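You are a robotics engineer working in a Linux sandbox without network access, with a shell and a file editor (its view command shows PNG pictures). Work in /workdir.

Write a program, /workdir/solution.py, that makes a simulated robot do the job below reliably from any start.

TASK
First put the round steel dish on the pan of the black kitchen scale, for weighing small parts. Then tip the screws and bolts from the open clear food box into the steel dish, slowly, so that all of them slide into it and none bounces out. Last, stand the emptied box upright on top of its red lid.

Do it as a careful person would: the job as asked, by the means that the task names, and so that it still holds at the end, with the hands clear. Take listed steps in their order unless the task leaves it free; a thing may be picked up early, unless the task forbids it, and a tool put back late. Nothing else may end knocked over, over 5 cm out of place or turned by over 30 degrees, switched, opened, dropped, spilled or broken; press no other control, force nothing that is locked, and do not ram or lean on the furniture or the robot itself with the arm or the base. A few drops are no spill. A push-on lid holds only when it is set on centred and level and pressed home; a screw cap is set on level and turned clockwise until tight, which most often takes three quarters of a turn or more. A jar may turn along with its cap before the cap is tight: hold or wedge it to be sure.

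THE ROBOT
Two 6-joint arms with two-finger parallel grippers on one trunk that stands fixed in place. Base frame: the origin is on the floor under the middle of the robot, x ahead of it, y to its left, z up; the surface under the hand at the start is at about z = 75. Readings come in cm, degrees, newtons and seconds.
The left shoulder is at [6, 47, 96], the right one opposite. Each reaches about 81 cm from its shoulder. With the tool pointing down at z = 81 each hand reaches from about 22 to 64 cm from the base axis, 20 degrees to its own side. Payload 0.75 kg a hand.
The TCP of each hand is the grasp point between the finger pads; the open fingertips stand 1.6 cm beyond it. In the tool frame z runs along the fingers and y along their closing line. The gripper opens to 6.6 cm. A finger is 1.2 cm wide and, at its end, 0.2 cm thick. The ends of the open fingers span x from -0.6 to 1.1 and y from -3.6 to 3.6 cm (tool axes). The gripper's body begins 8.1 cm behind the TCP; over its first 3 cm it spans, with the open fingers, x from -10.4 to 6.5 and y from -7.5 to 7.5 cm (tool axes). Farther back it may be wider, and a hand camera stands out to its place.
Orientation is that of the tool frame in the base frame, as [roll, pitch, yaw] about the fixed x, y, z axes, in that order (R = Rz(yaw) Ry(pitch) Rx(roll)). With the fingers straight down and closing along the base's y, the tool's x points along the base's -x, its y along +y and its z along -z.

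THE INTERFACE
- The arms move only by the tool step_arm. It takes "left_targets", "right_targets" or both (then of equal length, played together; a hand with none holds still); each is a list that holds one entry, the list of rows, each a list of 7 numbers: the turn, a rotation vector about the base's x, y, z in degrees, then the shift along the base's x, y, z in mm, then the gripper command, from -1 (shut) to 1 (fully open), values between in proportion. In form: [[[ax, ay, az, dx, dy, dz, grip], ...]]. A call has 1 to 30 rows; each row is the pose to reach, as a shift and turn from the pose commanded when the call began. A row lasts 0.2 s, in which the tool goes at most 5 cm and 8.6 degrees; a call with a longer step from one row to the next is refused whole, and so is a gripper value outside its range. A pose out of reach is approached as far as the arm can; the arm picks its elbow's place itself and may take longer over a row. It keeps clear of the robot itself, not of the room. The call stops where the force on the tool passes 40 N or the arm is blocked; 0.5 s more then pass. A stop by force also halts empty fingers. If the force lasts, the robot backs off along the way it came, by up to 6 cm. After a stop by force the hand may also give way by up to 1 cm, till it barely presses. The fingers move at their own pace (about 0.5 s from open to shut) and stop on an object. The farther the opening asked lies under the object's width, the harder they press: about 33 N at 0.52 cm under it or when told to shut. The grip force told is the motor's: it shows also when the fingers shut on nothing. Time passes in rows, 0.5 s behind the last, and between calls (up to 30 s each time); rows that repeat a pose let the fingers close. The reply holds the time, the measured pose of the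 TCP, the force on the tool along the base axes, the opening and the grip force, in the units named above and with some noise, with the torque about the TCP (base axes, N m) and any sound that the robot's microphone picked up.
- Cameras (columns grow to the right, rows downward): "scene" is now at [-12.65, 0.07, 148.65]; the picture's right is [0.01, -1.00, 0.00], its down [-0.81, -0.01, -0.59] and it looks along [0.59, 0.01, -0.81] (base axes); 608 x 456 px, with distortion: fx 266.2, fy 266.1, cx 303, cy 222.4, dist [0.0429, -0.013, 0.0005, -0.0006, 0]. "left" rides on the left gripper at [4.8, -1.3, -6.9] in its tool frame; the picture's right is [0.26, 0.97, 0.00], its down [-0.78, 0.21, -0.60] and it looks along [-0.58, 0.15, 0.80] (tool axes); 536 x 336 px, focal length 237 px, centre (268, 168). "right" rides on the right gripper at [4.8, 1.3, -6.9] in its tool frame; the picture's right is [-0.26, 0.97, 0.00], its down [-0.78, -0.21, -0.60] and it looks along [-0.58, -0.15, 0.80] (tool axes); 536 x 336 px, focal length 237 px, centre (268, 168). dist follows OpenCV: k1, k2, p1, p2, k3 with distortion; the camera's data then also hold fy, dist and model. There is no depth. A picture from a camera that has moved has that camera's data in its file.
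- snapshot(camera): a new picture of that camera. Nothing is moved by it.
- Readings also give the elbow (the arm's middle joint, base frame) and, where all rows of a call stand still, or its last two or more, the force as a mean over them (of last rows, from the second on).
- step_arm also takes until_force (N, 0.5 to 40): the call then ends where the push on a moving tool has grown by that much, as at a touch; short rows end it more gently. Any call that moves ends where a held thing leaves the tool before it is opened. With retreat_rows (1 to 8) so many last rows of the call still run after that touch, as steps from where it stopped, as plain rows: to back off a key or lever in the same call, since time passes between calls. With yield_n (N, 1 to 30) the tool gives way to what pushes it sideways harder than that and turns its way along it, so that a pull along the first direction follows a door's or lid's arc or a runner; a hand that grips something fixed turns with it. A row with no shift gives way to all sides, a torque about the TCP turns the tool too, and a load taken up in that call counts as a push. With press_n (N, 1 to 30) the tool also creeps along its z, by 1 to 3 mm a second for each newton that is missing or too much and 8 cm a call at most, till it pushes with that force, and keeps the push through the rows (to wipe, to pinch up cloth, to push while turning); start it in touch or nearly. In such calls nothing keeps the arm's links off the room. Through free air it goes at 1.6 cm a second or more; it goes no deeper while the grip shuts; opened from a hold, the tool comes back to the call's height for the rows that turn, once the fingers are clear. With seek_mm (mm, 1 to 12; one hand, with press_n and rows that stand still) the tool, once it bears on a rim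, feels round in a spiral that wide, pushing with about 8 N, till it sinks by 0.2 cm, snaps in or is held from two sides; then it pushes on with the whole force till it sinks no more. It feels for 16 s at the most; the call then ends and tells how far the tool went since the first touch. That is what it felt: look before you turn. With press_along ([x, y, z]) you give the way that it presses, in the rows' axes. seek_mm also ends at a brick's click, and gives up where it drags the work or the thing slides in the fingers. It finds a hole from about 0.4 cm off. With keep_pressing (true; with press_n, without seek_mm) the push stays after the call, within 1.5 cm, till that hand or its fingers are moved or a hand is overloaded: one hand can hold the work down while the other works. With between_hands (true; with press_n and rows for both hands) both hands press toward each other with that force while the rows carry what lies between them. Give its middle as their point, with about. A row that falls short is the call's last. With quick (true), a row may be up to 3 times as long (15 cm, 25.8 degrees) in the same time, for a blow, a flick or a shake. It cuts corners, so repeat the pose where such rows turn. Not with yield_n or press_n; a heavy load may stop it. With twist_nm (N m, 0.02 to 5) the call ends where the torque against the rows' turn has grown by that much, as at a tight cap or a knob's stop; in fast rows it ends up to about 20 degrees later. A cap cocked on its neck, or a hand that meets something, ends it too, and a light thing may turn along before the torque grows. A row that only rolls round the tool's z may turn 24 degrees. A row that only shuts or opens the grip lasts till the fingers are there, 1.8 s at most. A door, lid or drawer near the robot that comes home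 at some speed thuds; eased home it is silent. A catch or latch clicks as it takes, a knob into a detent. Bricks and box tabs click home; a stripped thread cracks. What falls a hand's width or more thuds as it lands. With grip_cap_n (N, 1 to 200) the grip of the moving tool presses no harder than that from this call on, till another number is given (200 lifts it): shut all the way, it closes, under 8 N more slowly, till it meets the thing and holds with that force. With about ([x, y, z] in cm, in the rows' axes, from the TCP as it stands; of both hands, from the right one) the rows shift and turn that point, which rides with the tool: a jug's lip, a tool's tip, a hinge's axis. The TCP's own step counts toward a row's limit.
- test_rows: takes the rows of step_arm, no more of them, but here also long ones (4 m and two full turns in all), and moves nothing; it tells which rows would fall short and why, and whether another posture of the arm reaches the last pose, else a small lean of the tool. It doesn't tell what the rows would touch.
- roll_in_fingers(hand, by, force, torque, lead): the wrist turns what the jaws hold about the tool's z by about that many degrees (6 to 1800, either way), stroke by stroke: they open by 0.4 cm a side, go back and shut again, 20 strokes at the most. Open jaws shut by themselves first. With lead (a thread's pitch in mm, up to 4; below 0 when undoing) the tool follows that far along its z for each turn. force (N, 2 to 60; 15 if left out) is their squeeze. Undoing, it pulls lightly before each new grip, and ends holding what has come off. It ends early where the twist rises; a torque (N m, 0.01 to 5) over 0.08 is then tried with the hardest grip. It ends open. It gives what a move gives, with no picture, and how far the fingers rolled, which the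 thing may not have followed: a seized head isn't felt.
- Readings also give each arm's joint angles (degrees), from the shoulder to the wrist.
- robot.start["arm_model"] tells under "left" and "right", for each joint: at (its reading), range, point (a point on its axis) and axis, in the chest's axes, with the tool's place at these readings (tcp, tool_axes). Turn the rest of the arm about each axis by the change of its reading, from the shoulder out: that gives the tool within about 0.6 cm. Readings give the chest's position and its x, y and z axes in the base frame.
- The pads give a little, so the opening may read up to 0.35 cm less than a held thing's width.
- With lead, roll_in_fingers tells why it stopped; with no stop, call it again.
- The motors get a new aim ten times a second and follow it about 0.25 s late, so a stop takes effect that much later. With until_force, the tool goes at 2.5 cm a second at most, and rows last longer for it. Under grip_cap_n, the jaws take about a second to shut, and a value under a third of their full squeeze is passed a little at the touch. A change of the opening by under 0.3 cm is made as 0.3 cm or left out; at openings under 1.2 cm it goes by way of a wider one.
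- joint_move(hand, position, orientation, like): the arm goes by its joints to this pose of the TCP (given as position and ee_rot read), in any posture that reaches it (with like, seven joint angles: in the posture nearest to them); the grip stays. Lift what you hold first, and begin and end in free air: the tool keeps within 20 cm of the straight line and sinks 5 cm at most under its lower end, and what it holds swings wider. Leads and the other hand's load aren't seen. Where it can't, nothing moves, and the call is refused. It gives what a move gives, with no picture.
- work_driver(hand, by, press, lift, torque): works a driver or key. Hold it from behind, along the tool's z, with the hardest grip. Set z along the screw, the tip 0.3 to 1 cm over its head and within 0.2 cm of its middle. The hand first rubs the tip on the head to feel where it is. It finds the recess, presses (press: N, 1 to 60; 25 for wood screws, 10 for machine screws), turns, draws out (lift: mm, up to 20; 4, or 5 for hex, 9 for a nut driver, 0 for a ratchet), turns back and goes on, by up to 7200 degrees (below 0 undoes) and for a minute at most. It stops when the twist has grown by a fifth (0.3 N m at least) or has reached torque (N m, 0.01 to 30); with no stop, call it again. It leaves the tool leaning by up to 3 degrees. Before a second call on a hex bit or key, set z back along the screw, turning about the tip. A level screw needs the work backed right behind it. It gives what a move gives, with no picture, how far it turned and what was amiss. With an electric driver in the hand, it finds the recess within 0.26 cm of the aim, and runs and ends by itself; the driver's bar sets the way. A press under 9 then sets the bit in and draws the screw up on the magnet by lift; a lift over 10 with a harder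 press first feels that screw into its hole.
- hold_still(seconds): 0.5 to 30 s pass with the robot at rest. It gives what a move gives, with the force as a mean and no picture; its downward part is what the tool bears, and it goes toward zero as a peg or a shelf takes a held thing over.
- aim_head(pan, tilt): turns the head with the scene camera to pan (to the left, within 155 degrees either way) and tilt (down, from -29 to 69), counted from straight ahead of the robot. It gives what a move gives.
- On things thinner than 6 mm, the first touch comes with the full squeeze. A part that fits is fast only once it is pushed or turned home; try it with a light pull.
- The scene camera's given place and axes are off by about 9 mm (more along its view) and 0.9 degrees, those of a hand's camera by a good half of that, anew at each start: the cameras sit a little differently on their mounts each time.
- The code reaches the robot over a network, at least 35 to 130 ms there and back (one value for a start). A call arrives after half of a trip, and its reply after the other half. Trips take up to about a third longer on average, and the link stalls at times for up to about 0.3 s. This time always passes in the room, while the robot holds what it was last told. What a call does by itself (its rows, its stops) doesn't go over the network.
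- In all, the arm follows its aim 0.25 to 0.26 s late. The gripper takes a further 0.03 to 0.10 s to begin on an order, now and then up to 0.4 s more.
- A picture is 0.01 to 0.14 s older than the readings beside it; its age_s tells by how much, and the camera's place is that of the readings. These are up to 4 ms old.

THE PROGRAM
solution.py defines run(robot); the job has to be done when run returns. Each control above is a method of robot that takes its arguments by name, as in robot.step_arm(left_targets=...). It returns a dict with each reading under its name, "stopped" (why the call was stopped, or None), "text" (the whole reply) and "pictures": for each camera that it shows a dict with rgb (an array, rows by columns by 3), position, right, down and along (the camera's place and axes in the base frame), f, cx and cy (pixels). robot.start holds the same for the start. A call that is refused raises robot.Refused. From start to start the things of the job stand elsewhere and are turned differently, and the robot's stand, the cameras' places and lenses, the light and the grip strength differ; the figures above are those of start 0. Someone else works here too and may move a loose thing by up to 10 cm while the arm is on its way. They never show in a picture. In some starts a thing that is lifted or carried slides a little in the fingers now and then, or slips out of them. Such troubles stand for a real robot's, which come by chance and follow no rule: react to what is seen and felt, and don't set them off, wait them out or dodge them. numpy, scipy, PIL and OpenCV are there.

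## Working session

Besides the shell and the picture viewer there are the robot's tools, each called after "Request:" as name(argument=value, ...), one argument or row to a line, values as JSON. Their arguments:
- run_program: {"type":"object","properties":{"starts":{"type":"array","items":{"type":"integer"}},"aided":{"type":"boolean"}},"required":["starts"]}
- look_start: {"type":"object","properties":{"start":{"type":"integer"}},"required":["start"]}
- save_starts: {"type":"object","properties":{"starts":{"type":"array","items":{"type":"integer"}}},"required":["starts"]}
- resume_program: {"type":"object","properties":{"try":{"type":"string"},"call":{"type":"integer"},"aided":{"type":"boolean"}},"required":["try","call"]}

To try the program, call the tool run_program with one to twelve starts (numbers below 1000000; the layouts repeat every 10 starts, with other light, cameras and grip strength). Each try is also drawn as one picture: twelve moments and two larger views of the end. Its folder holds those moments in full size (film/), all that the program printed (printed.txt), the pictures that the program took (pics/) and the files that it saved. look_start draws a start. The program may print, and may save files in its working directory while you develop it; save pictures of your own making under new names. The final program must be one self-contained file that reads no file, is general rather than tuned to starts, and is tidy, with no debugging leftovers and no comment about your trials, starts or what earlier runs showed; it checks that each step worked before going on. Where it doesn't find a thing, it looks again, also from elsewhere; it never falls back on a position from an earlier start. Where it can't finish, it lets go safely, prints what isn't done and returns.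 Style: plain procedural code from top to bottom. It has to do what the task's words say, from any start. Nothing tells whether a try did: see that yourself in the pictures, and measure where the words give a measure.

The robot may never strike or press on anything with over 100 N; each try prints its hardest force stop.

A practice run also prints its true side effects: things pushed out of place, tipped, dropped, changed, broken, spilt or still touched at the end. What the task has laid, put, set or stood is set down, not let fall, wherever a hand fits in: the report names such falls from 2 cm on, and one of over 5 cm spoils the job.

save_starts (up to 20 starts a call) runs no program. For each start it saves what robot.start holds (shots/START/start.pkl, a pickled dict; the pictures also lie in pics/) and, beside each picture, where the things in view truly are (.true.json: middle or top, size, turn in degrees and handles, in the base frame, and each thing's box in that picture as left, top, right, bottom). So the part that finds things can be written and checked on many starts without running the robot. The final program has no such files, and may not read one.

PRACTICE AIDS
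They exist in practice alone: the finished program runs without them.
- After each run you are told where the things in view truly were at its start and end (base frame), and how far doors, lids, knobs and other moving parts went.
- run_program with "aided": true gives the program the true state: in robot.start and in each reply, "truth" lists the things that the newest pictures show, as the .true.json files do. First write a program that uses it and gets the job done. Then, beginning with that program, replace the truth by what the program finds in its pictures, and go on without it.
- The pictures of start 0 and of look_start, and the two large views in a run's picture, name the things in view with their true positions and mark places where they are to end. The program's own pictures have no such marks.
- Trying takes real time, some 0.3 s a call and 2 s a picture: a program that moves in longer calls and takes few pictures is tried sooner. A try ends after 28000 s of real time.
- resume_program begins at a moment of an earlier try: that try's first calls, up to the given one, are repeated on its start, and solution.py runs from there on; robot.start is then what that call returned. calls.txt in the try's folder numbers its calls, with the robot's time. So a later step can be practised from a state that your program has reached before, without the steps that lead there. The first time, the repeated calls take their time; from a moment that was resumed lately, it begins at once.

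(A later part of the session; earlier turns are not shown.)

View /workdir/runs/023_start103/film.png

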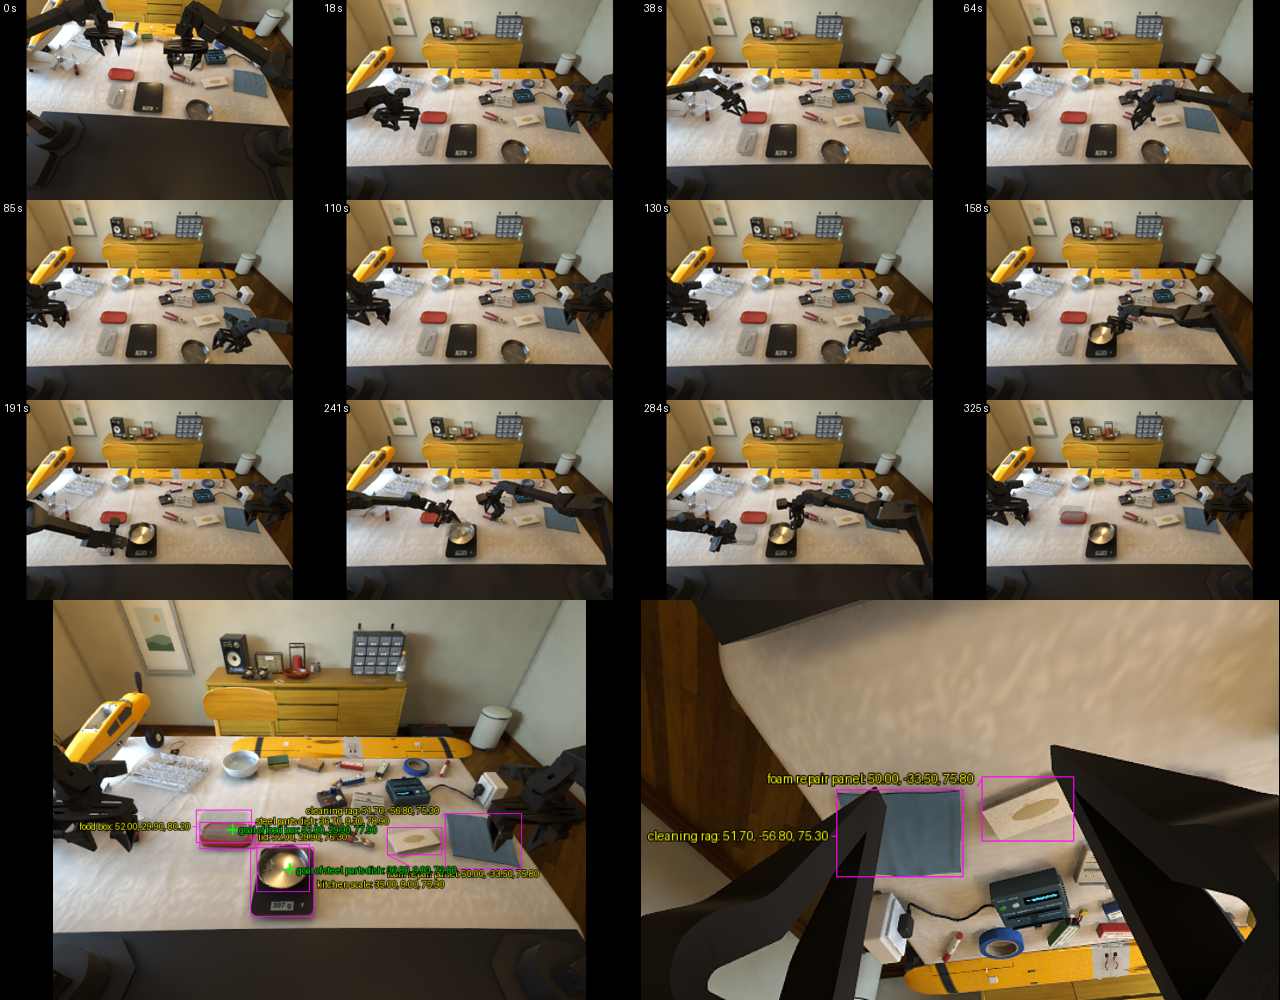

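```bash
cd /workdir; cat runs/023_start103/printed.txt; sed -n 40,100p runs/023_start103/calls.txt | cut -c1-200; ls runs/023_start103/pics | tr '\n' ' '; ls runs/023_start103/film
```

```text
Setback: stopped in row 1 (right hand): the held thing left the tool; the commanded pose is now the measured one
Done.
40 69.0 s hold_still
41 69.0 s snapshot
42 72.0 s step_arm
43 73.6 s step_arm
44 74.7 s hold_still
45 74.8 s snapshot
46 78.1 s step_arm
47 80.1 s step_arm
48 82.1 s step_arm
49 83.7 s step_arm
50 85.4 s step_arm
51 86.5 s hold_still
52 86.5 s snapshot
53 88.9 s step_arm
54 89.8 s step_arm
55 90.9 s hold_still
56 91.0 s snapshot
57 93.7 s step_arm
58 95.5 s step_arm
59 97.3 s step_arm
60 98.3 s step_arm
61 99.7 s step_arm
62 100.7 s step_arm
63 102.3 s step_arm
64 103.9 s step_arm
65 105.5 s step_arm
66 106.9 s step_arm
67 108.1 s step_arm
68 110.1 s step_arm
69 111.1 s step_arm
70 112.1 s step_arm
71 113.1 s aim_head
72 114.2 s hold_still
73 114.3 s snapshot
74 122.4 s step_arm
75 124.2 s step_arm
76 125.2 s step_arm
77 126.2 s hold_still
78 126.3 s snapshot
79 128.7 s step_arm
80 129.8 s hold_still
81 129.8 s snapshot
82 133.0 s step_arm
83 134.8 s step_arm
84 136.6 s step_arm
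85 137.6 s step_arm
86 139.2 s step_arm
87 140.9 s step_arm
88 142.0 s hold_still
89 142.1 s snapshot
90 143.9 s step_arm
91 145.7 s step_arm
92 147.5 s step_arm
93 148.5 s step_arm
94 149.5 s hold_still
95 149.6 s snapshot
96 152.1 s step_arm
97 153.3 s step_arm
98 156.5 s step_arm
99 158.1 s step_arm
100 159.7 s step_arm
000_left.json 000_left.png 000_right.json 000_right.png 000_scene.json 000_scene.png 010_scene.json 010_scene.png 016_left.json 016_left.png 023_left.json 023_left.png 030_left.json 030_left.png 036_left.json 036_left.png 045_right.json 045_right.png 052_right.json 052_right.png 057_right.json 057_right.png 066_right.json 066_right.png 071_right.json 071_right.png 091_scene.json 091_scene.png 097_right.json 097_right.png 101_right.json 101_right.png 110_scene.json 110_scene.png 116_scene.json 116_scene.png 132_scene.json 132_scene.png 138_left.json 138_left.png 142_left.json 142_left.png 154_right.json 154_right.png 163_right.json 163_right.png 166_right.json 166_right.png 171_right.json 171_right.png 175_right.json 175_right.png 180_right.json 180_right.png 184_right.json 184_right.png 189_right.json 189_right.png 209_right.json 209_right.png 214_right.json 214_right.png 235_scene.json 235_scene.png 00_0s.png
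01_18s.png
02_38s.png
03_64s.png
04_85s.png
05_110s.png
06_130s.png
07_158s.png
08_191s.png
09_241s.png
10_284s.png
11_325s.png
```

```bash
cd /workdir; cat > dev/ends.py <<'E'
import sys,glob,cv2,numpy as np,os
tiles=[]
for d in sorted(glob.glob('/workdir/runs/'+sys.argv[1])):
    p=sorted(glob.glob(d+'/pics/*_scene.png'))[-1]
    im=cv2.imread(p)[225:375,150:340]
    im=cv2.resize(im,None,fx=2,fy=2,interpolation=cv2.INTER_CUBIC)
    cv2.putText(im,os.path.basename(d)[4:],(4,18),0,.6,(0,255,255),2)
    tiles.append(im)
while len(tiles)%4: tiles.append(0*tiles[0])
cv2.imwrite('/workdir/m.png',np.vstack([np.hstack(tiles[i:i+4]) for i in range(0,len(tiles),4)]))
E
python3 dev/ends.py '023_*'
```

```text
(no output)
```

View /workdir/m.png

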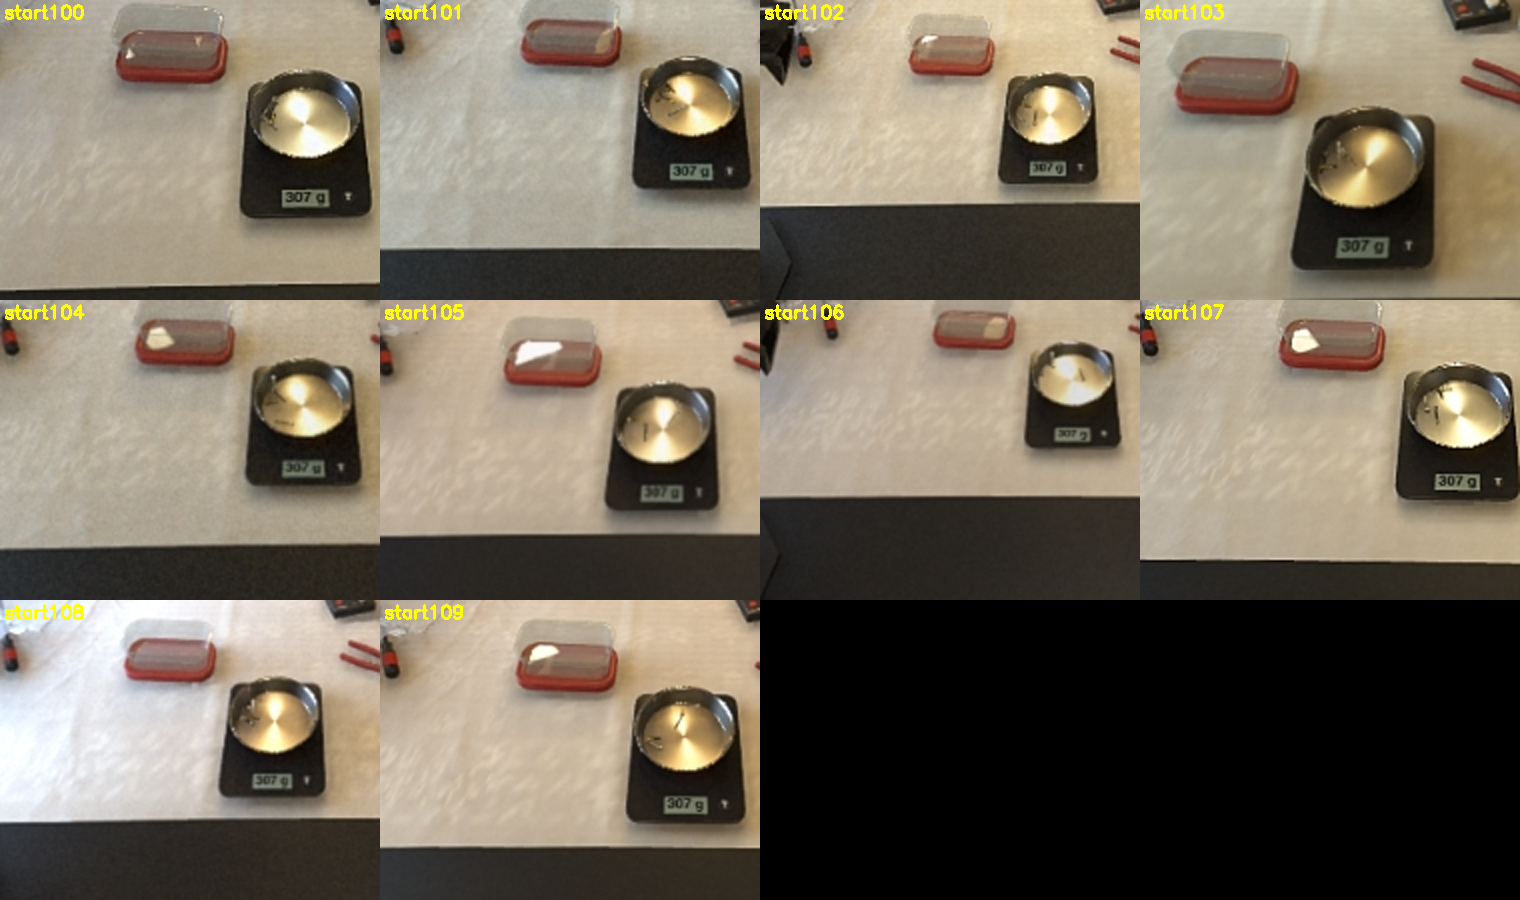

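Request:
run_program(
  starts=[1110,2221,3332,4443,5554,6665,7776,8887,9998,10009,11113,12221],
  aided=false,
)

```text
start 1110: the program ran to its end; ended at 306 s after 183 calls; force stops 0; side effects: none; picture: runs/024_start1110/film.png
truly, at the start (base frame, cm): steel parts dish middle [36.4, -27.5, 77.1], turned -144.0 degrees; kitchen scale pan top [41.8, -1.0, 76.8], turned -90.0 degrees; food box middle [38.0, 18.0, 78.0], turned 0.0 degrees; steel bolt middle [38.3, 19.2, 75.6], turned -90.0 degrees; brass bolt middle [35.2, 19.2, 75.6], turned -90.0 degrees; nylon wing screw middle [41.0, 18.0, 75.7], turned -90.0 degrees; nylon wing screw middle [32.6, 17.1, 75.7], turned -90.0 degrees; lid middle [57.0, 19.9, 76.3], turned -90.0 degrees; kitchen scale tare button middle [31.4, -6.5, 76.9], slid to -0.0 (shut 0.0, open 0.2); kitchen scale middle [40.0, -1.0, 75.9], turned -90.0 degrees; pliers middle [55.8, -21.7, 75.8], turned -118.0 degrees
truly, at the end (base frame, cm): steel parts dish middle [41.7, -0.8, 78.9], turned -152.0 degrees; kitchen scale pan top [41.8, -1.0, 76.8], turned -90.0 degrees; food box middle [57.1, 19.7, 80.0], turned -91.0 degrees; steel bolt middle [41.1, 1.9, 78.5], turned 130.0 degrees; brass bolt middle [43.6, 3.8, 78.5], turned -31.0 degrees; nylon wing screw middle [44.9, 0.7, 78.5], turned -103.0 degrees; nylon wing screw middle [44.6, -4.6, 78.5], turned 177.0 degrees; lid middle [57.1, 19.9, 76.3], turned -90.0 degrees; foam repair panel middle [55.0, -43.5, 75.8], turned -76.0 degrees; kitchen scale tare button middle [31.4, -6.5, 76.9], slid to -0.0 (shut 0.0, open 0.2)
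truly, parts that move: kitchen scale tare button slides from 0 (shut) to 2 (open) mm: -0 at the start, -0 to -0 on the way, -0 at the end; servo tester power button slides from 0 (shut) to 2 (open) mm: -0 at the start, -0 to -0 on the way, -0 at the end; servo tester knob turns from -120 (shut) to 120 (open) degrees: -120 at the start, -120 to -120 on the way, -120 at the end; servo arm turns from -60 (shut) to 60 (open) degrees: -60 at the start, -60 to -60 on the way, -60 at the end; compartment box lid turns from 0 (shut) to 181 (open) degrees: 181 at the start, 181 to 181 on the way, 181 at the end
Done.

start 2221: the program ran to its end; ended at 291 s after 182 calls; force stops 0; side effects: none; picture: runs/024_start2221/film.png
truly, at the start (base frame, cm): steel parts dish middle [33.8, -27.7, 77.1], turned 20.0 degrees; kitchen scale pan top [41.8, -1.0, 76.8], turned -90.0 degrees; food box middle [38.0, 18.0, 78.0], turned 0.0 degrees; steel bolt middle [38.3, 19.2, 75.6], turned -90.0 degrees; brass bolt middle [35.2, 19.2, 75.6], turned -90.0 degrees; nylon wing screw middle [41.0, 18.0, 75.7], turned -90.0 degrees; nylon wing screw middle [32.6, 17.1, 75.7], turned -90.0 degrees; lid middle [57.0, 19.9, 76.3], turned -90.0 degrees; kitchen scale tare button middle [31.4, -6.5, 76.9], slid to -0.0 (shut 0.0, open 0.2); kitchen scale middle [40.0, -1.0, 75.9], turned -90.0 degrees; pliers middle [55.8, -21.7, 75.8], turned -118.0 degrees
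truly, at the end (base frame, cm): steel parts dish middle [41.8, -1.0, 78.9], turned 24.0 degrees; kitchen scale pan top [41.8, -1.0, 76.8], turned -90.0 degrees; food box middle [57.1, 20.1, 80.2], turned -91.0 degrees; steel bolt middle [44.8, -4.3, 78.5], turned 54.0 degrees; brass bolt middle [45.9, 1.9, 78.5], turned -169.0 degrees; nylon wing screw middle [42.5, 2.8, 78.5], turned -137.0 degrees; nylon wing screw middle [42.9, 2.1, 78.8], turned 126.0 degrees; lid middle [57.0, 19.9, 76.3], turned -90.0 degrees; foam repair panel middle [55.0, -43.5, 75.8], turned -76.0 degrees; cross screwdriver middle [65.5, 55.6, 75.7], turned 120.0 degrees; kitchen scale tare button middle [31.4, -6.5, 76.9], slid to -0.0 (shut 0.0, open 0.2)
truly, parts that move: kitchen scale tare button slides from 0 (shut) to 2 (open) mm: -0 at the start, -0 to -0 on the way, -0 at the end; servo tester power button slides from 0 (shut) to 2 (open) mm: -0 at the start, -0 to -0 on the way, -0 at the end; servo tester knob turns from -120 (shut) to 120 (open) degrees: -120 at the start, -120 to -120 on the way, -120 at the end; servo arm turns from -60 (shut) to 60 (open) degrees: -60 at the start, -60 to -60 on the way, -60 at the end; compartment box lid turns from 0 (shut) to 181 (open) degrees: 181 at the start, 181 to 181 on the way, 181 at the end
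Done.

start 3332: the program ran to its end; ended at 289 s after 182 calls; force stops 0; side effects: none; picture: runs/024_start3332/film.png
truly, at the start (base frame, cm): steel parts dish middle [35.2, -29.0, 77.1], turned 86.0 degrees; kitchen scale pan top [36.8, 4.0, 76.8], turned -90.0 degrees; food box middle [33.0, 23.0, 78.0], turned 0.0 degrees; steel bolt middle [33.3, 24.2, 75.6], turned -90.0 degrees; brass bolt middle [30.2, 24.2, 75.6], turned -90.0 degrees; nylon wing screw middle [36.0, 23.0, 75.7], turned -90.0 degrees; nylon wing screw middle [27.6, 22.1, 75.7], turned -90.0 degrees; lid middle [52.0, 24.9, 76.3], turned -90.0 degrees; pliers middle [50.8, -16.7, 75.8], turned -118.0 degrees; kitchen scale tare button middle [26.4, -1.5, 76.9], slid to -0.0 (shut 0.0, open 0.2); kitchen scale middle [35.0, 4.0, 75.9], turned -90.0 degrees; foam repair panel middle [50.0, -38.5, 75.8], turned -76.0 degrees; servo tester knob middle [68.0, -14.2, 78.6], turned to -120.0 degrees (shut -120.0, open 120.0); servo tester power button middle [67.2, -9.1, 77.8], slid to -0.0 (shut 0.0, open 0.2); cell checker middle [67.5, -25.5, 76.8], turned -103.0 degrees; servo tester middle [70.0, -11.5, 77.4], turned -74.0 degrees
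truly, at the end (base frame, cm): steel parts dish middle [35.9, 4.6, 78.9], turned 92.0 degrees; kitchen scale pan top [36.8, 4.0, 76.8], turned -90.0 degrees; food box middle [52.2, 24.7, 80.0], turned -90.0 degrees; steel bolt middle [36.1, 8.7, 78.5], turned -78.0 degrees; brass bolt middle [38.9, 7.7, 78.5], turned -62.0 degrees; nylon wing screw middle [38.3, 2.0, 78.5], turned -89.0 degrees; nylon wing screw middle [38.6, 9.3, 78.5], turned -98.0 degrees; lid middle [52.0, 24.9, 76.3], turned -90.0 degrees; foam repair panel middle [50.0, -38.5, 75.8], turned -76.0 degrees
truly, parts that move: kitchen scale tare button slides from 0 (shut) to 2 (open) mm: -0 at the start, -0 to -0 on the way, -0 at the end; servo tester knob turns from -120 (shut) to 120 (open) degrees: -120 at the start, -120 to -120 on the way, -120 at the end; servo tester power button slides from 0 (shut) to 2 (open) mm: -0 at the start, -0 to -0 on the way, -0 at the end; servo arm turns from -60 (shut) to 60 (open) degrees: -60 at the start, -60 to -60 on the way, -60 at the end; charger mode button slides from 0 (shut) to 2 (open) mm: -0 at the start, -0 to -0 on the way, -0 at the end; compartment box lid turns from 0 (shut) to 181 (open) degrees: 181 at the start, 181 to 181 on the way, 181 at the end
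Done.

start 4443: the program ran to its end; ended at 290 s after 182 calls; force stops 0; side effects: none; picture: runs/024_start4443/film.png
truly, at the start (base frame, cm): steel parts dish middle [25.6, -19.9, 77.1], turned -93.0 degrees; kitchen scale pan top [36.8, 9.0, 76.8], turned -90.0 degrees; food box middle [33.0, 28.0, 78.0], turned 0.0 degrees; steel bolt middle [33.3, 29.2, 75.6], turned -90.0 degrees; brass bolt middle [30.2, 29.2, 75.6], turned -90.0 degrees; nylon wing screw middle [36.0, 28.0, 75.7], turned -90.0 degrees; lid middle [52.0, 29.9, 76.3], turned -90.0 degrees; kitchen scale middle [35.0, 9.0, 75.9], turned -90.0 degrees; kitchen scale tare button middle [26.4, 3.5, 76.9], slid to -0.0 (shut 0.0, open 0.2); pliers middle [50.8, -11.7, 75.8], turned -118.0 degrees; foam repair panel middle [50.0, -33.5, 75.8], turned -76.0 degrees; servo tester knob middle [68.1, -9.1, 78.6], turned to -120.0 degrees (shut -120.0, open 120.0); servo tester power button middle [67.2, -4.1, 77.8], slid to -0.0 (shut 0.0, open 0.2)
truly, at the end (base frame, cm): steel parts dish middle [36.5, 8.9, 78.9], turned -99.0 degrees; kitchen scale pan top [36.8, 9.0, 76.8], turned -90.0 degrees; food box middle [52.2, 29.7, 80.0], turned -90.0 degrees; steel bolt middle [38.8, 11.0, 78.5], turned 63.0 degrees; brass bolt middle [39.7, 12.7, 78.4], turned 176.0 degrees; nylon wing screw middle [41.0, 8.5, 78.5], turned -149.0 degrees; nylon wing screw middle [34.2, 13.7, 78.5], turned -70.0 degrees; lid middle [52.0, 29.9, 76.3], turned -90.0 degrees; foam repair panel middle [50.0, -33.5, 75.8], turned -76.0 degrees; cleaning rag middle [51.7, -56.8, 75.3], its own corners [[43.9, -44.7, 75.3], [39.6, -63.9, 75.3], [58.9, -68.3, 75.4], [63.3, -49.1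, 75.3]], 100% lying open; kitchen scale middle [35.0, 9.0, 75.9], turned -90.0 degrees
truly, parts that move: kitchen scale tare button slides from 0 (shut) to 2 (open) mm: -0 at the start, -0 to -0 on the way, -0 at the end; servo tester knob turns from -120 (shut) to 120 (open) degrees: -120 at the start, -120 to -120 on the way, -120 at the end; servo tester power button slides from 0 (shut) to 2 (open) mm: -0 at the start, -0 to -0 on the way, -0 at the end; servo arm turns from -60 (shut) to 60 (open) degrees: -60 at the start, -60 to -60 on the way, -60 at the end; compartment box lid turns from 0 (shut) to 181 (open) degrees: 181 at the start, 181 to 181 on the way, 181 at the end
Done.

start 5554: the program ran to its end; ended at 306 s after 184 calls; force stops 0; side effects: none; picture: runs/024_start5554/film.png
truly, at the start (base frame, cm): steel parts dish middle [37.8, -21.3, 77.1], turned -121.0 degrees; kitchen scale pan top [41.8, -1.0, 76.8], turned -90.0 degrees; food box middle [38.0, 18.0, 78.0], turned 0.0 degrees; steel bolt middle [38.3, 19.2, 75.6], turned -90.0 degrees; brass bolt middle [35.2, 19.2, 75.6], turned -90.0 degrees; nylon wing screw middle [41.0, 18.0, 75.7], turned -90.0 degrees; nylon wing screw middle [32.6, 17.1, 75.7], turned -90.0 degrees; lid middle [57.0, 19.9, 76.3], turned -90.0 degrees; kitchen scale tare button middle [31.4, -6.5, 76.9], slid to -0.0 (shut 0.0, open 0.2); kitchen scale middle [40.0, -1.0, 75.9], turned -90.0 degrees; pliers middle [55.8, -21.7, 75.8], turned -118.0 degrees
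truly, at the end (base frame, cm): steel parts dish middle [41.8, -1.1, 78.9], turned -124.0 degrees; kitchen scale pan top [41.8, -1.0, 76.8], turned -90.0 degrees; food box middle [57.2, 19.7, 80.0], turned -89.0 degrees; steel bolt middle [40.2, 1.2, 78.5], turned -50.0 degrees; brass bolt middle [42.8, 1.8, 78.5], turned -29.0 degrees; nylon wing screw middle [44.8, -2.4, 78.5], turned 126.0 degrees; nylon wing screw middle [38.2, -2.3, 78.5], turned -60.0 degrees; lid middle [57.0, 20.0, 76.3], turned -90.0 degrees; foam repair panel middle [55.0, -43.5, 75.8], turned -76.0 degrees; kitchen scale tare button middle [31.4, -6.5, 76.9], slid to -0.0 (shut 0.0, open 0.2)
truly, parts that move: kitchen scale tare button slides from 0 (shut) to 2 (open) mm: -0 at the start, -0 to -0 on the way, -0 at the end; servo tester knob turns from -120 (shut) to 120 (open) degrees: -120 at the start, -120 to -120 on the way, -120 at the end; servo tester power button slides from 0 (shut) to 2 (open) mm: -0 at the start, -0 to -0 on the way, -0 at the end; servo arm turns from -60 (shut) to 60 (open) degrees: -60 at the start, -60 to -60 on the way, -60 at the end; compartment box lid turns from 0 (shut) to 181 (open) degrees: 181 at the start, 181 to 181 on the way, 181 at the end
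Done.

start 6665: the program ran to its end; ended at 281 s after 172 calls; force stops 0; side effects: none; picture: runs/024_start6665/film.png
truly, at the start (base frame, cm): steel parts dish middle [32.2, -20.5, 77.1], turned -62.0 degrees; kitchen scale pan top [36.8, 4.0, 76.8], turned -90.0 degrees; food box middle [33.0, 23.0, 78.0], turned 0.0 degrees; steel bolt middle [33.3, 24.2, 75.6], turned -90.0 degrees; nylon wing screw middle [36.0, 23.0, 75.7], turned -90.0 degrees; nylon wing screw middle [27.6, 22.1, 75.7], turned -90.0 degrees; lid middle [52.0, 24.9, 76.3], turned -90.0 degrees; kitchen scale tare button middle [26.4, -1.5, 76.9], slid to -0.0 (shut 0.0, open 0.2); kitchen scale middle [35.0, 4.0, 75.9], turned -90.0 degrees; pliers middle [50.8, -16.7, 75.8], turned -118.0 degrees
truly, at the end (base frame, cm): steel parts dish middle [37.3, 4.1, 78.9], turned -52.0 degrees; kitchen scale pan top [36.8, 4.0, 76.8], turned -90.0 degrees; food box middle [52.0, 24.8, 80.1], turned -91.0 degrees; steel bolt middle [40.7, 7.8, 78.5], turned -122.0 degrees; brass bolt middle [40.7, 6.3, 78.5], turned -54.0 degrees; nylon wing screw middle [40.8, 4.1, 78.5], turned 72.0 degrees; nylon wing screw middle [38.6, 6.6, 79.7], turned -71.0 degrees; lid middle [52.0, 24.9, 76.3], turned -90.0 degrees; foam repair panel middle [50.0, -38.5, 75.8], turned -76.0 degrees
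truly, parts that move: kitchen scale tare button slides from 0 (shut) to 2 (open) mm: -0 at the start, -0 to -0 on the way, -0 at the end; servo tester knob turns from -120 (shut) to 120 (open) degrees: -120 at the start, -120 to -120 on the way, -120 at the end; servo tester power button slides from 0 (shut) to 2 (open) mm: -0 at the start, -0 to -0 on the way, -0 at the end; servo arm turns from -60 (shut) to 60 (open) degrees: -60 at the start, -60 to -60 on the way, -60 at the end; compartment box lid turns from 0 (shut) to 181 (open) degrees: 181 at the start, 181 to 181 on the way, 181 at the end
Done.

start 7776: the program ran to its end; ended at 302 s after 185 calls; force stops 0; side effects: none; picture: runs/024_start7776/film.png
truly, at the start (base frame, cm): steel parts dish middle [33.6, -28.5, 77.1], turned 33.0 degrees; kitchen scale pan top [41.8, -1.0, 76.8], turned -90.0 degrees; food box middle [38.0, 18.0, 78.0], turned 0.0 degrees; steel bolt middle [38.3, 19.2, 75.6], turned -90.0 degrees; brass bolt middle [35.2, 19.2, 75.6], turned -90.0 degrees; nylon wing screw middle [41.0, 18.0, 75.7], turned -90.0 degrees; nylon wing screw middle [32.6, 17.1, 75.7], turned -90.0 degrees; lid middle [57.0, 19.9, 76.3], turned -90.0 degrees; kitchen scale tare button middle [31.4, -6.5, 76.9], slid to -0.0 (shut 0.0, open 0.2); kitchen scale middle [40.0, -1.0, 75.9], turned -90.0 degrees; pliers middle [55.8, -21.7, 75.8], turned -118.0 degrees
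truly, at the end (base frame, cm): steel parts dish middle [42.2, -0.9, 78.9], turned 33.0 degrees; kitchen scale pan top [41.8, -1.0, 76.8], turned -90.0 degrees; food box middle [57.0, 19.7, 79.8], turned -90.0 degrees; steel bolt middle [42.2, 3.4, 78.7], turned 143.0 degrees; brass bolt middle [46.0, 2.5, 78.5], turned -14.0 degrees; nylon wing screw middle [43.0, 3.3, 78.5], turned -81.0 degrees; nylon wing screw middle [43.9, 3.6, 78.9], turned -172.0 degrees; lid middle [57.0, 20.0, 76.3], turned -90.0 degrees; foam repair panel middle [55.0, -43.5, 75.8], turned -76.0 degrees; kitchen scale tare button middle [31.4, -6.5, 76.9], slid to -0.0 (shut 0.0, open 0.2)
truly, parts that move: kitchen scale tare button slides from 0 (shut) to 2 (open) mm: -0 at the start, -0 to -0 on the way, -0 at the end; servo tester knob turns from -120 (shut) to 120 (open) degrees: -120 at the start, -120 to -120 on the way, -120 at the end; servo tester power button slides from 0 (shut) to 2 (open) mm: -0 at the start, -0 to -0 on the way, -0 at the end; servo arm turns from -60 (shut) to 60 (open) degrees: -60 at the start, -60 to -60 on the way, -60 at the end; compartment box lid turns from 0 (shut) to 181 (open) degrees: 181 at the start, 181 to 181 on the way, 181 at the end
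Done.

start 8887: the program ran to its end; ended at 488 s after 311 calls; force stops 6, the hardest at 40 N; side effects: scale was pushed out of place; picture: runs/024_start8887/film.png
truly, at the start (base frame, cm): steel parts dish middle [38.0, -27.2, 77.1], turned -119.0 degrees; kitchen scale pan top [41.8, -1.0, 76.8], turned -90.0 degrees; food box middle [38.0, 18.0, 78.0], turned 0.0 degrees; steel bolt middle [38.3, 19.2, 75.6], turned -90.0 degrees; brass bolt middle [35.2, 19.2, 75.6], turned -90.0 degrees; nylon wing screw middle [41.0, 18.0, 75.7], turned -90.0 degrees; nylon wing screw middle [32.6, 17.1, 75.7], turned -90.0 degrees; lid middle [57.0, 19.9, 76.3], turned -90.0 degrees; kitchen scale middle [40.0, -1.0, 75.9], turned -90.0 degrees; kitchen scale tare button middle [31.4, -6.5, 76.9], slid to -0.0 (shut 0.0, open 0.2); pliers middle [55.8, -21.7, 75.8], turned -118.0 degrees
truly, at the end (base frame, cm): steel parts dish middle [41.7, 19.4, 77.5], turned -129.0 degrees; kitchen scale pan top [34.9, 30.8, 76.8], turned -49.0 degrees; food box middle [26.8, 40.0, 78.0], turned 41.0 degrees; steel bolt middle [26.6, 40.9, 75.7], turned -49.0 degrees; brass bolt middle [24.8, 37.4, 75.7], turned -80.0 degrees; nylon wing screw middle [29.6, 41.4, 75.7], turned -39.0 degrees; lid middle [57.0, 19.9, 76.3], turned -90.0 degrees; kitchen scale middle [33.5, 29.6, 75.9], turned -49.0 degrees; kitchen scale tare button middle [30.7, 19.8, 76.9], slid to -0.0 (shut 0.0, open 0.2); foam repair panel middle [55.0, -43.5, 75.8], turned -76.0 degrees
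truly, parts that move: kitchen scale tare button slides from 0 (shut) to 2 (open) mm: -0 at the start, -0 to -0 on the way, -0 at the end; servo tester knob turns from -120 (shut) to 120 (open) degrees: -120 at the start, -120 to -120 on the way, -120 at the end; servo tester power button slides from 0 (shut) to 2 (open) mm: -0 at the start, -0 to -0 on the way, -0 at the end; servo arm turns from -60 (shut) to 60 (open) degrees: -60 at the start, -60 to -60 on the way, -60 at the end; rudder turns from 0 (shut) to 25 (open) degrees: 0 at the start, 0 to 0 on the way, 0 at the end; compartment box lid turns from 0 (shut) to 181 (open) degrees: 181 at the start, 181 to 181 on the way, 181 at the end; elevator turns from 0 (shut) to 25 (open) degrees: -0 at the start, -0 to -0 on the way, -0 at the end
Setback: stopped in row 7 (right hand): the force on the tool passed its limit at 40 N (the readings are from after the stop); the commanded pose is now the measured one
Setback: stopped in row 3 (right hand): the force on the tool passed its limit at 40 N (the readings are from after the stop); the commanded pose is now the measured one
Setback: stopped in row 2 (right hand): the force on the tool passed its limit at 40 N (the readings are from after the stop); the commanded pose is now the measured one
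Setback: stopped in row 3 (right hand): the force on the tool passed its limit at 40 N (the readings are from after the stop); the commanded pose is now the measured one
Setback: the fingers missed the wall of the dish
Setback: the fingers missed the wall of the dish
Not done: the dish was not seen on the pan; the box was not seen empty; the box was not seen upright on its lid

start 9998: the program ran to its end; ended at 298 s after 178 calls; force stops 0; side effects: none; picture: runs/024_start9998/film.png
truly, at the start (base frame, cm): steel parts dish middle [29.0, -30.3, 77.1], turned -134.0 degrees; kitchen scale pan top [36.8, 4.0, 76.8], turned -90.0 degrees; food box middle [33.0, 23.0, 78.0], turned 0.0 degrees; steel bolt middle [33.3, 24.2, 75.6], turned -90.0 degrees; brass bolt middle [30.2, 24.2, 75.6], turned -90.0 degrees; nylon wing screw middle [36.0, 23.0, 75.7], turned -90.0 degrees; nylon wing screw middle [27.6, 22.1, 75.7], turned -90.0 degrees; lid middle [52.0, 24.9, 76.3], turned -90.0 degrees; kitchen scale middle [35.0, 4.0, 75.9], turned -90.0 degrees; kitchen scale tare button middle [26.4, -1.5, 76.9], slid to -0.0 (shut 0.0, open 0.2); pliers middle [50.8, -16.7, 75.8], turned -118.0 degrees; foam repair panel middle [50.0, -38.5, 75.8], turned -76.0 degrees
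truly, at the end (base frame, cm): steel parts dish middle [36.5, 4.8, 78.9], turned -129.0 degrees; kitchen scale pan top [36.8, 4.0, 76.8], turned -90.0 degrees; food box middle [52.2, 24.7, 80.1], turned -91.0 degrees; steel bolt middle [40.2, 8.1, 78.5], turned 61.0 degrees; brass bolt middle [38.3, 9.4, 78.5], turned 149.0 degrees; nylon wing screw middle [33.5, 5.5, 78.5], turned -109.0 degrees; nylon wing screw middle [42.0, 3.4, 78.5], turned 161.0 degrees; lid middle [52.0, 25.0, 76.3], turned -90.0 degrees; foam repair panel middle [50.0, -38.5, 75.8], turned -76.0 degrees
truly, parts that move: kitchen scale tare button slides from 0 (shut) to 2 (open) mm: -0 at the start, -0 to -0 on the way, -0 at the end; servo tester knob turns from -120 (shut) to 120 (open) degrees: -120 at the start, -120 to -120 on the way, -120 at the end; servo tester power button slides from 0 (shut) to 2 (open) mm: -0 at the start, -0 to -0 on the way, -0 at the end; servo arm turns from -60 (shut) to 60 (open) degrees: -60 at the start, -60 to -60 on the way, -60 at the end; compartment box lid turns from 0 (shut) to 181 (open) degrees: 181 at the start, 181 to 181 on the way, 181 at the end
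Done.

start 10009: the program ran to its end; ended at 287 s after 175 calls; force stops 0; side effects: none; picture: runs/024_start10009/film.png
truly, at the start (base frame, cm): steel parts dish middle [28.9, -25.9, 77.1], turned -179.0 degrees; kitchen scale pan top [36.8, -1.0, 76.8], turned -90.0 degrees; food box middle [33.0, 18.0, 78.0], turned 0.0 degrees; steel bolt middle [33.3, 19.2, 75.6], turned -90.0 degrees; brass bolt middle [30.2, 19.2, 75.6], turned -90.0 degrees; nylon wing screw middle [36.0, 18.0, 75.7], turned -90.0 degrees; nylon wing screw middle [27.6, 17.1, 75.7], turned -90.0 degrees; lid middle [52.0, 19.9, 76.3], turned -90.0 degrees; kitchen scale middle [35.0, -1.0, 75.9], turned -90.0 degrees; kitchen scale tare button middle [26.4, -6.5, 76.9], slid to -0.0 (shut 0.0, open 0.2); pliers middle [50.8, -21.7, 75.8], turned -118.0 degrees
truly, at the end (base frame, cm): steel parts dish middle [36.4, -0.7, 78.9], turned 179.0 degrees; kitchen scale pan top [36.8, -1.0, 76.8], turned -90.0 degrees; food box middle [51.7, 19.4, 80.1], turned -91.0 degrees; steel bolt middle [38.2, 2.0, 79.7], turned 132.0 degrees; brass bolt middle [38.0, 3.8, 78.5], turned -27.0 degrees; nylon wing screw middle [34.1, 3.1, 78.5], turned -37.0 degrees; nylon wing screw middle [35.5, 3.9, 78.5], turned 175.0 degrees; lid middle [52.0, 19.9, 76.3], turned -90.0 degrees; foam repair panel middle [50.0, -43.5, 75.8], turned -76.0 degrees; cross screwdriver middle [60.5, 55.6, 75.7], turned 120.0 degrees; kitchen scale tare button middle [26.4, -6.5, 76.9], slid to -0.0 (shut 0.0, open 0.2); pliers middle [50.8, -21.7, 75.8], turned -118.0 degrees
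truly, parts that move: kitchen scale tare button slides from 0 (shut) to 2 (open) mm: -0 at the start, -0 to -0 on the way, -0 at the end; servo tester knob turns from -120 (shut) to 120 (open) degrees: -120 at the start, -120 to -120 on the way, -120 at the end; servo tester power button slides from 0 (shut) to 2 (open) mm: -0 at the start, -0 to -0 on the way, -0 at the end; servo arm turns from -60 (shut) to 60 (open) degrees: -60 at the start, -60 to -60 on the way, -60 at the end; compartment box lid turns from 0 (shut) to 181 (open) degrees: 181 at the start, 181 to 181 on the way, 181 at the end
Done.

start 11113: the program ran to its end; ended at 301 s after 183 calls; force stops 0; side effects: none; picture: runs/024_start11113/film.png
truly, at the start (base frame, cm): steel parts dish middle [25.6, -19.9, 77.1], turned -93.0 degrees; kitchen scale pan top [36.8, 9.0, 76.8], turned -90.0 degrees; food box middle [33.0, 28.0, 78.0], turned 0.0 degrees; steel bolt middle [33.3, 29.2, 75.6], turned -90.0 degrees; brass bolt middle [30.2, 29.2, 75.6], turned -90.0 degrees; nylon wing screw middle [36.0, 28.0, 75.7], turned -90.0 degrees; nylon wing screw middle [27.6, 27.1, 75.7], turned -90.0 degrees; lid middle [52.0, 29.9, 76.3], turned -90.0 degrees; kitchen scale tare button middle [26.4, 3.5, 76.9], slid to -0.0 (shut 0.0, open 0.2); kitchen scale middle [35.0, 9.0, 75.9], turned -90.0 degrees; pliers middle [50.8, -11.7, 75.8], turned -118.0 degrees
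truly, at the end (base frame, cm): steel parts dish middle [36.1, 9.0, 78.9], turned -92.0 degrees; kitchen scale pan top [36.8, 9.0, 76.8], turned -90.0 degrees; food box middle [51.9, 29.4, 80.1], turned -91.0 degrees; steel bolt middle [36.6, 11.5, 78.5], turned 139.0 degrees; brass bolt middle [39.2, 13.3, 78.5], turned 43.0 degrees; nylon wing screw middle [39.5, 10.1, 78.8], turned -82.0 degrees; nylon wing screw middle [39.9, 10.6, 78.5], turned -147.0 degrees; lid middle [52.0, 29.9, 76.3], turned -90.0 degrees; foam repair panel middle [50.0, -33.5, 75.8], turned -76.0 degrees; kitchen scale middle [35.0, 9.0, 75.9], turned -90.0 degrees; cleaning rag middle [51.7, -56.8, 75.3], its own corners [[43.9, -44.7, 75.3], [39.6, -63.9, 75.3], [58.9, -68.3, 75.4], [63.3, -49.1, 75.3]], 100% lying open
truly, parts that move: kitchen scale tare button slides from 0 (shut) to 2 (open) mm: -0 at the start, -0 to -0 on the way, -0 at the end; servo tester knob turns from -120 (shut) to 120 (open) degrees: -120 at the start, -120 to -120 on the way, -120 at the end; servo tester power button slides from 0 (shut) to 2 (open) mm: -0 at the start, -0 to -0 on the way, -0 at the end; servo arm turns from -60 (shut) to 60 (open) degrees: -60 at the start, -60 to -60 on the way, -60 at the end; compartment box lid turns from 0 (shut) to 181 (open) degrees: 181 at the start, 181 to 181 on the way, 181 at the end
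Done.

start 12221: the program ran to its end; ended at 290 s after 182 calls; force stops 0; side effects: none; picture: runs/024_start12221/film.png
truly, at the start (base frame, cm): steel parts dish middle [33.8, -27.7, 77.1], turned 20.0 degrees; kitchen scale pan top [41.8, -1.0, 76.8], turned -90.0 degrees; food box middle [38.0, 18.0, 78.0], turned 0.0 degrees; steel bolt middle [38.3, 19.2, 75.6], turned -90.0 degrees; brass bolt middle [35.2, 19.2, 75.6], turned -90.0 degrees; nylon wing screw middle [41.0, 18.0, 75.7], turned -90.0 degrees; lid middle [57.0, 19.9, 76.3], turned -90.0 degrees; kitchen scale tare button middle [31.4, -6.5, 76.9], slid to -0.0 (shut 0.0, open 0.2); kitchen scale middle [40.0, -1.0, 75.9], turned -90.0 degrees; pliers middle [55.8, -21.7, 75.8], turned -118.0 degrees
truly, at the end (base frame, cm): steel parts dish middle [41.5, -0.8, 78.9], turned 25.0 degrees; kitchen scale pan top [41.8, -1.0, 76.8], turned -90.0 degrees; food box middle [57.2, 19.8, 80.0], turned -91.0 degrees; steel bolt middle [42.0, 2.7, 78.5], turned 175.0 degrees; brass bolt middle [46.2, 0.9, 78.5], turned 126.0 degrees; nylon wing screw middle [41.4, 1.6, 78.5], turned 169.0 degrees; nylon wing screw middle [45.3, -2.1, 78.5], turned 8.0 degrees; lid middle [57.0, 20.0, 76.3], turned -90.0 degrees; foam repair panel middle [55.0, -43.5, 75.8], turned -76.0 degrees; kitchen scale tare button middle [31.4, -6.5, 76.9], slid to -0.0 (shut 0.0, open 0.2)
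truly, parts that move: kitchen scale tare button slides from 0 (shut) to 2 (open) mm: -0 at the start, -0 to -0 on the way, -0 at the end; servo tester knob turns from -120 (shut) to 120 (open) degrees: -120 at the start, -120 to -120 on the way, -120 at the end; servo tester power button slides from 0 (shut) to 2 (open) mm: -0 at the start, -0 to -0 on the way, -0 at the end; servo arm turns from -60 (shut) to 60 (open) degrees: -60 at the start, -60 to -60 on the way, -60 at the end; compartment box lid turns from 0 (shut) to 181 (open) degrees: 181 at the start, 181 to 181 on the way, 181 at the end
Done.
```

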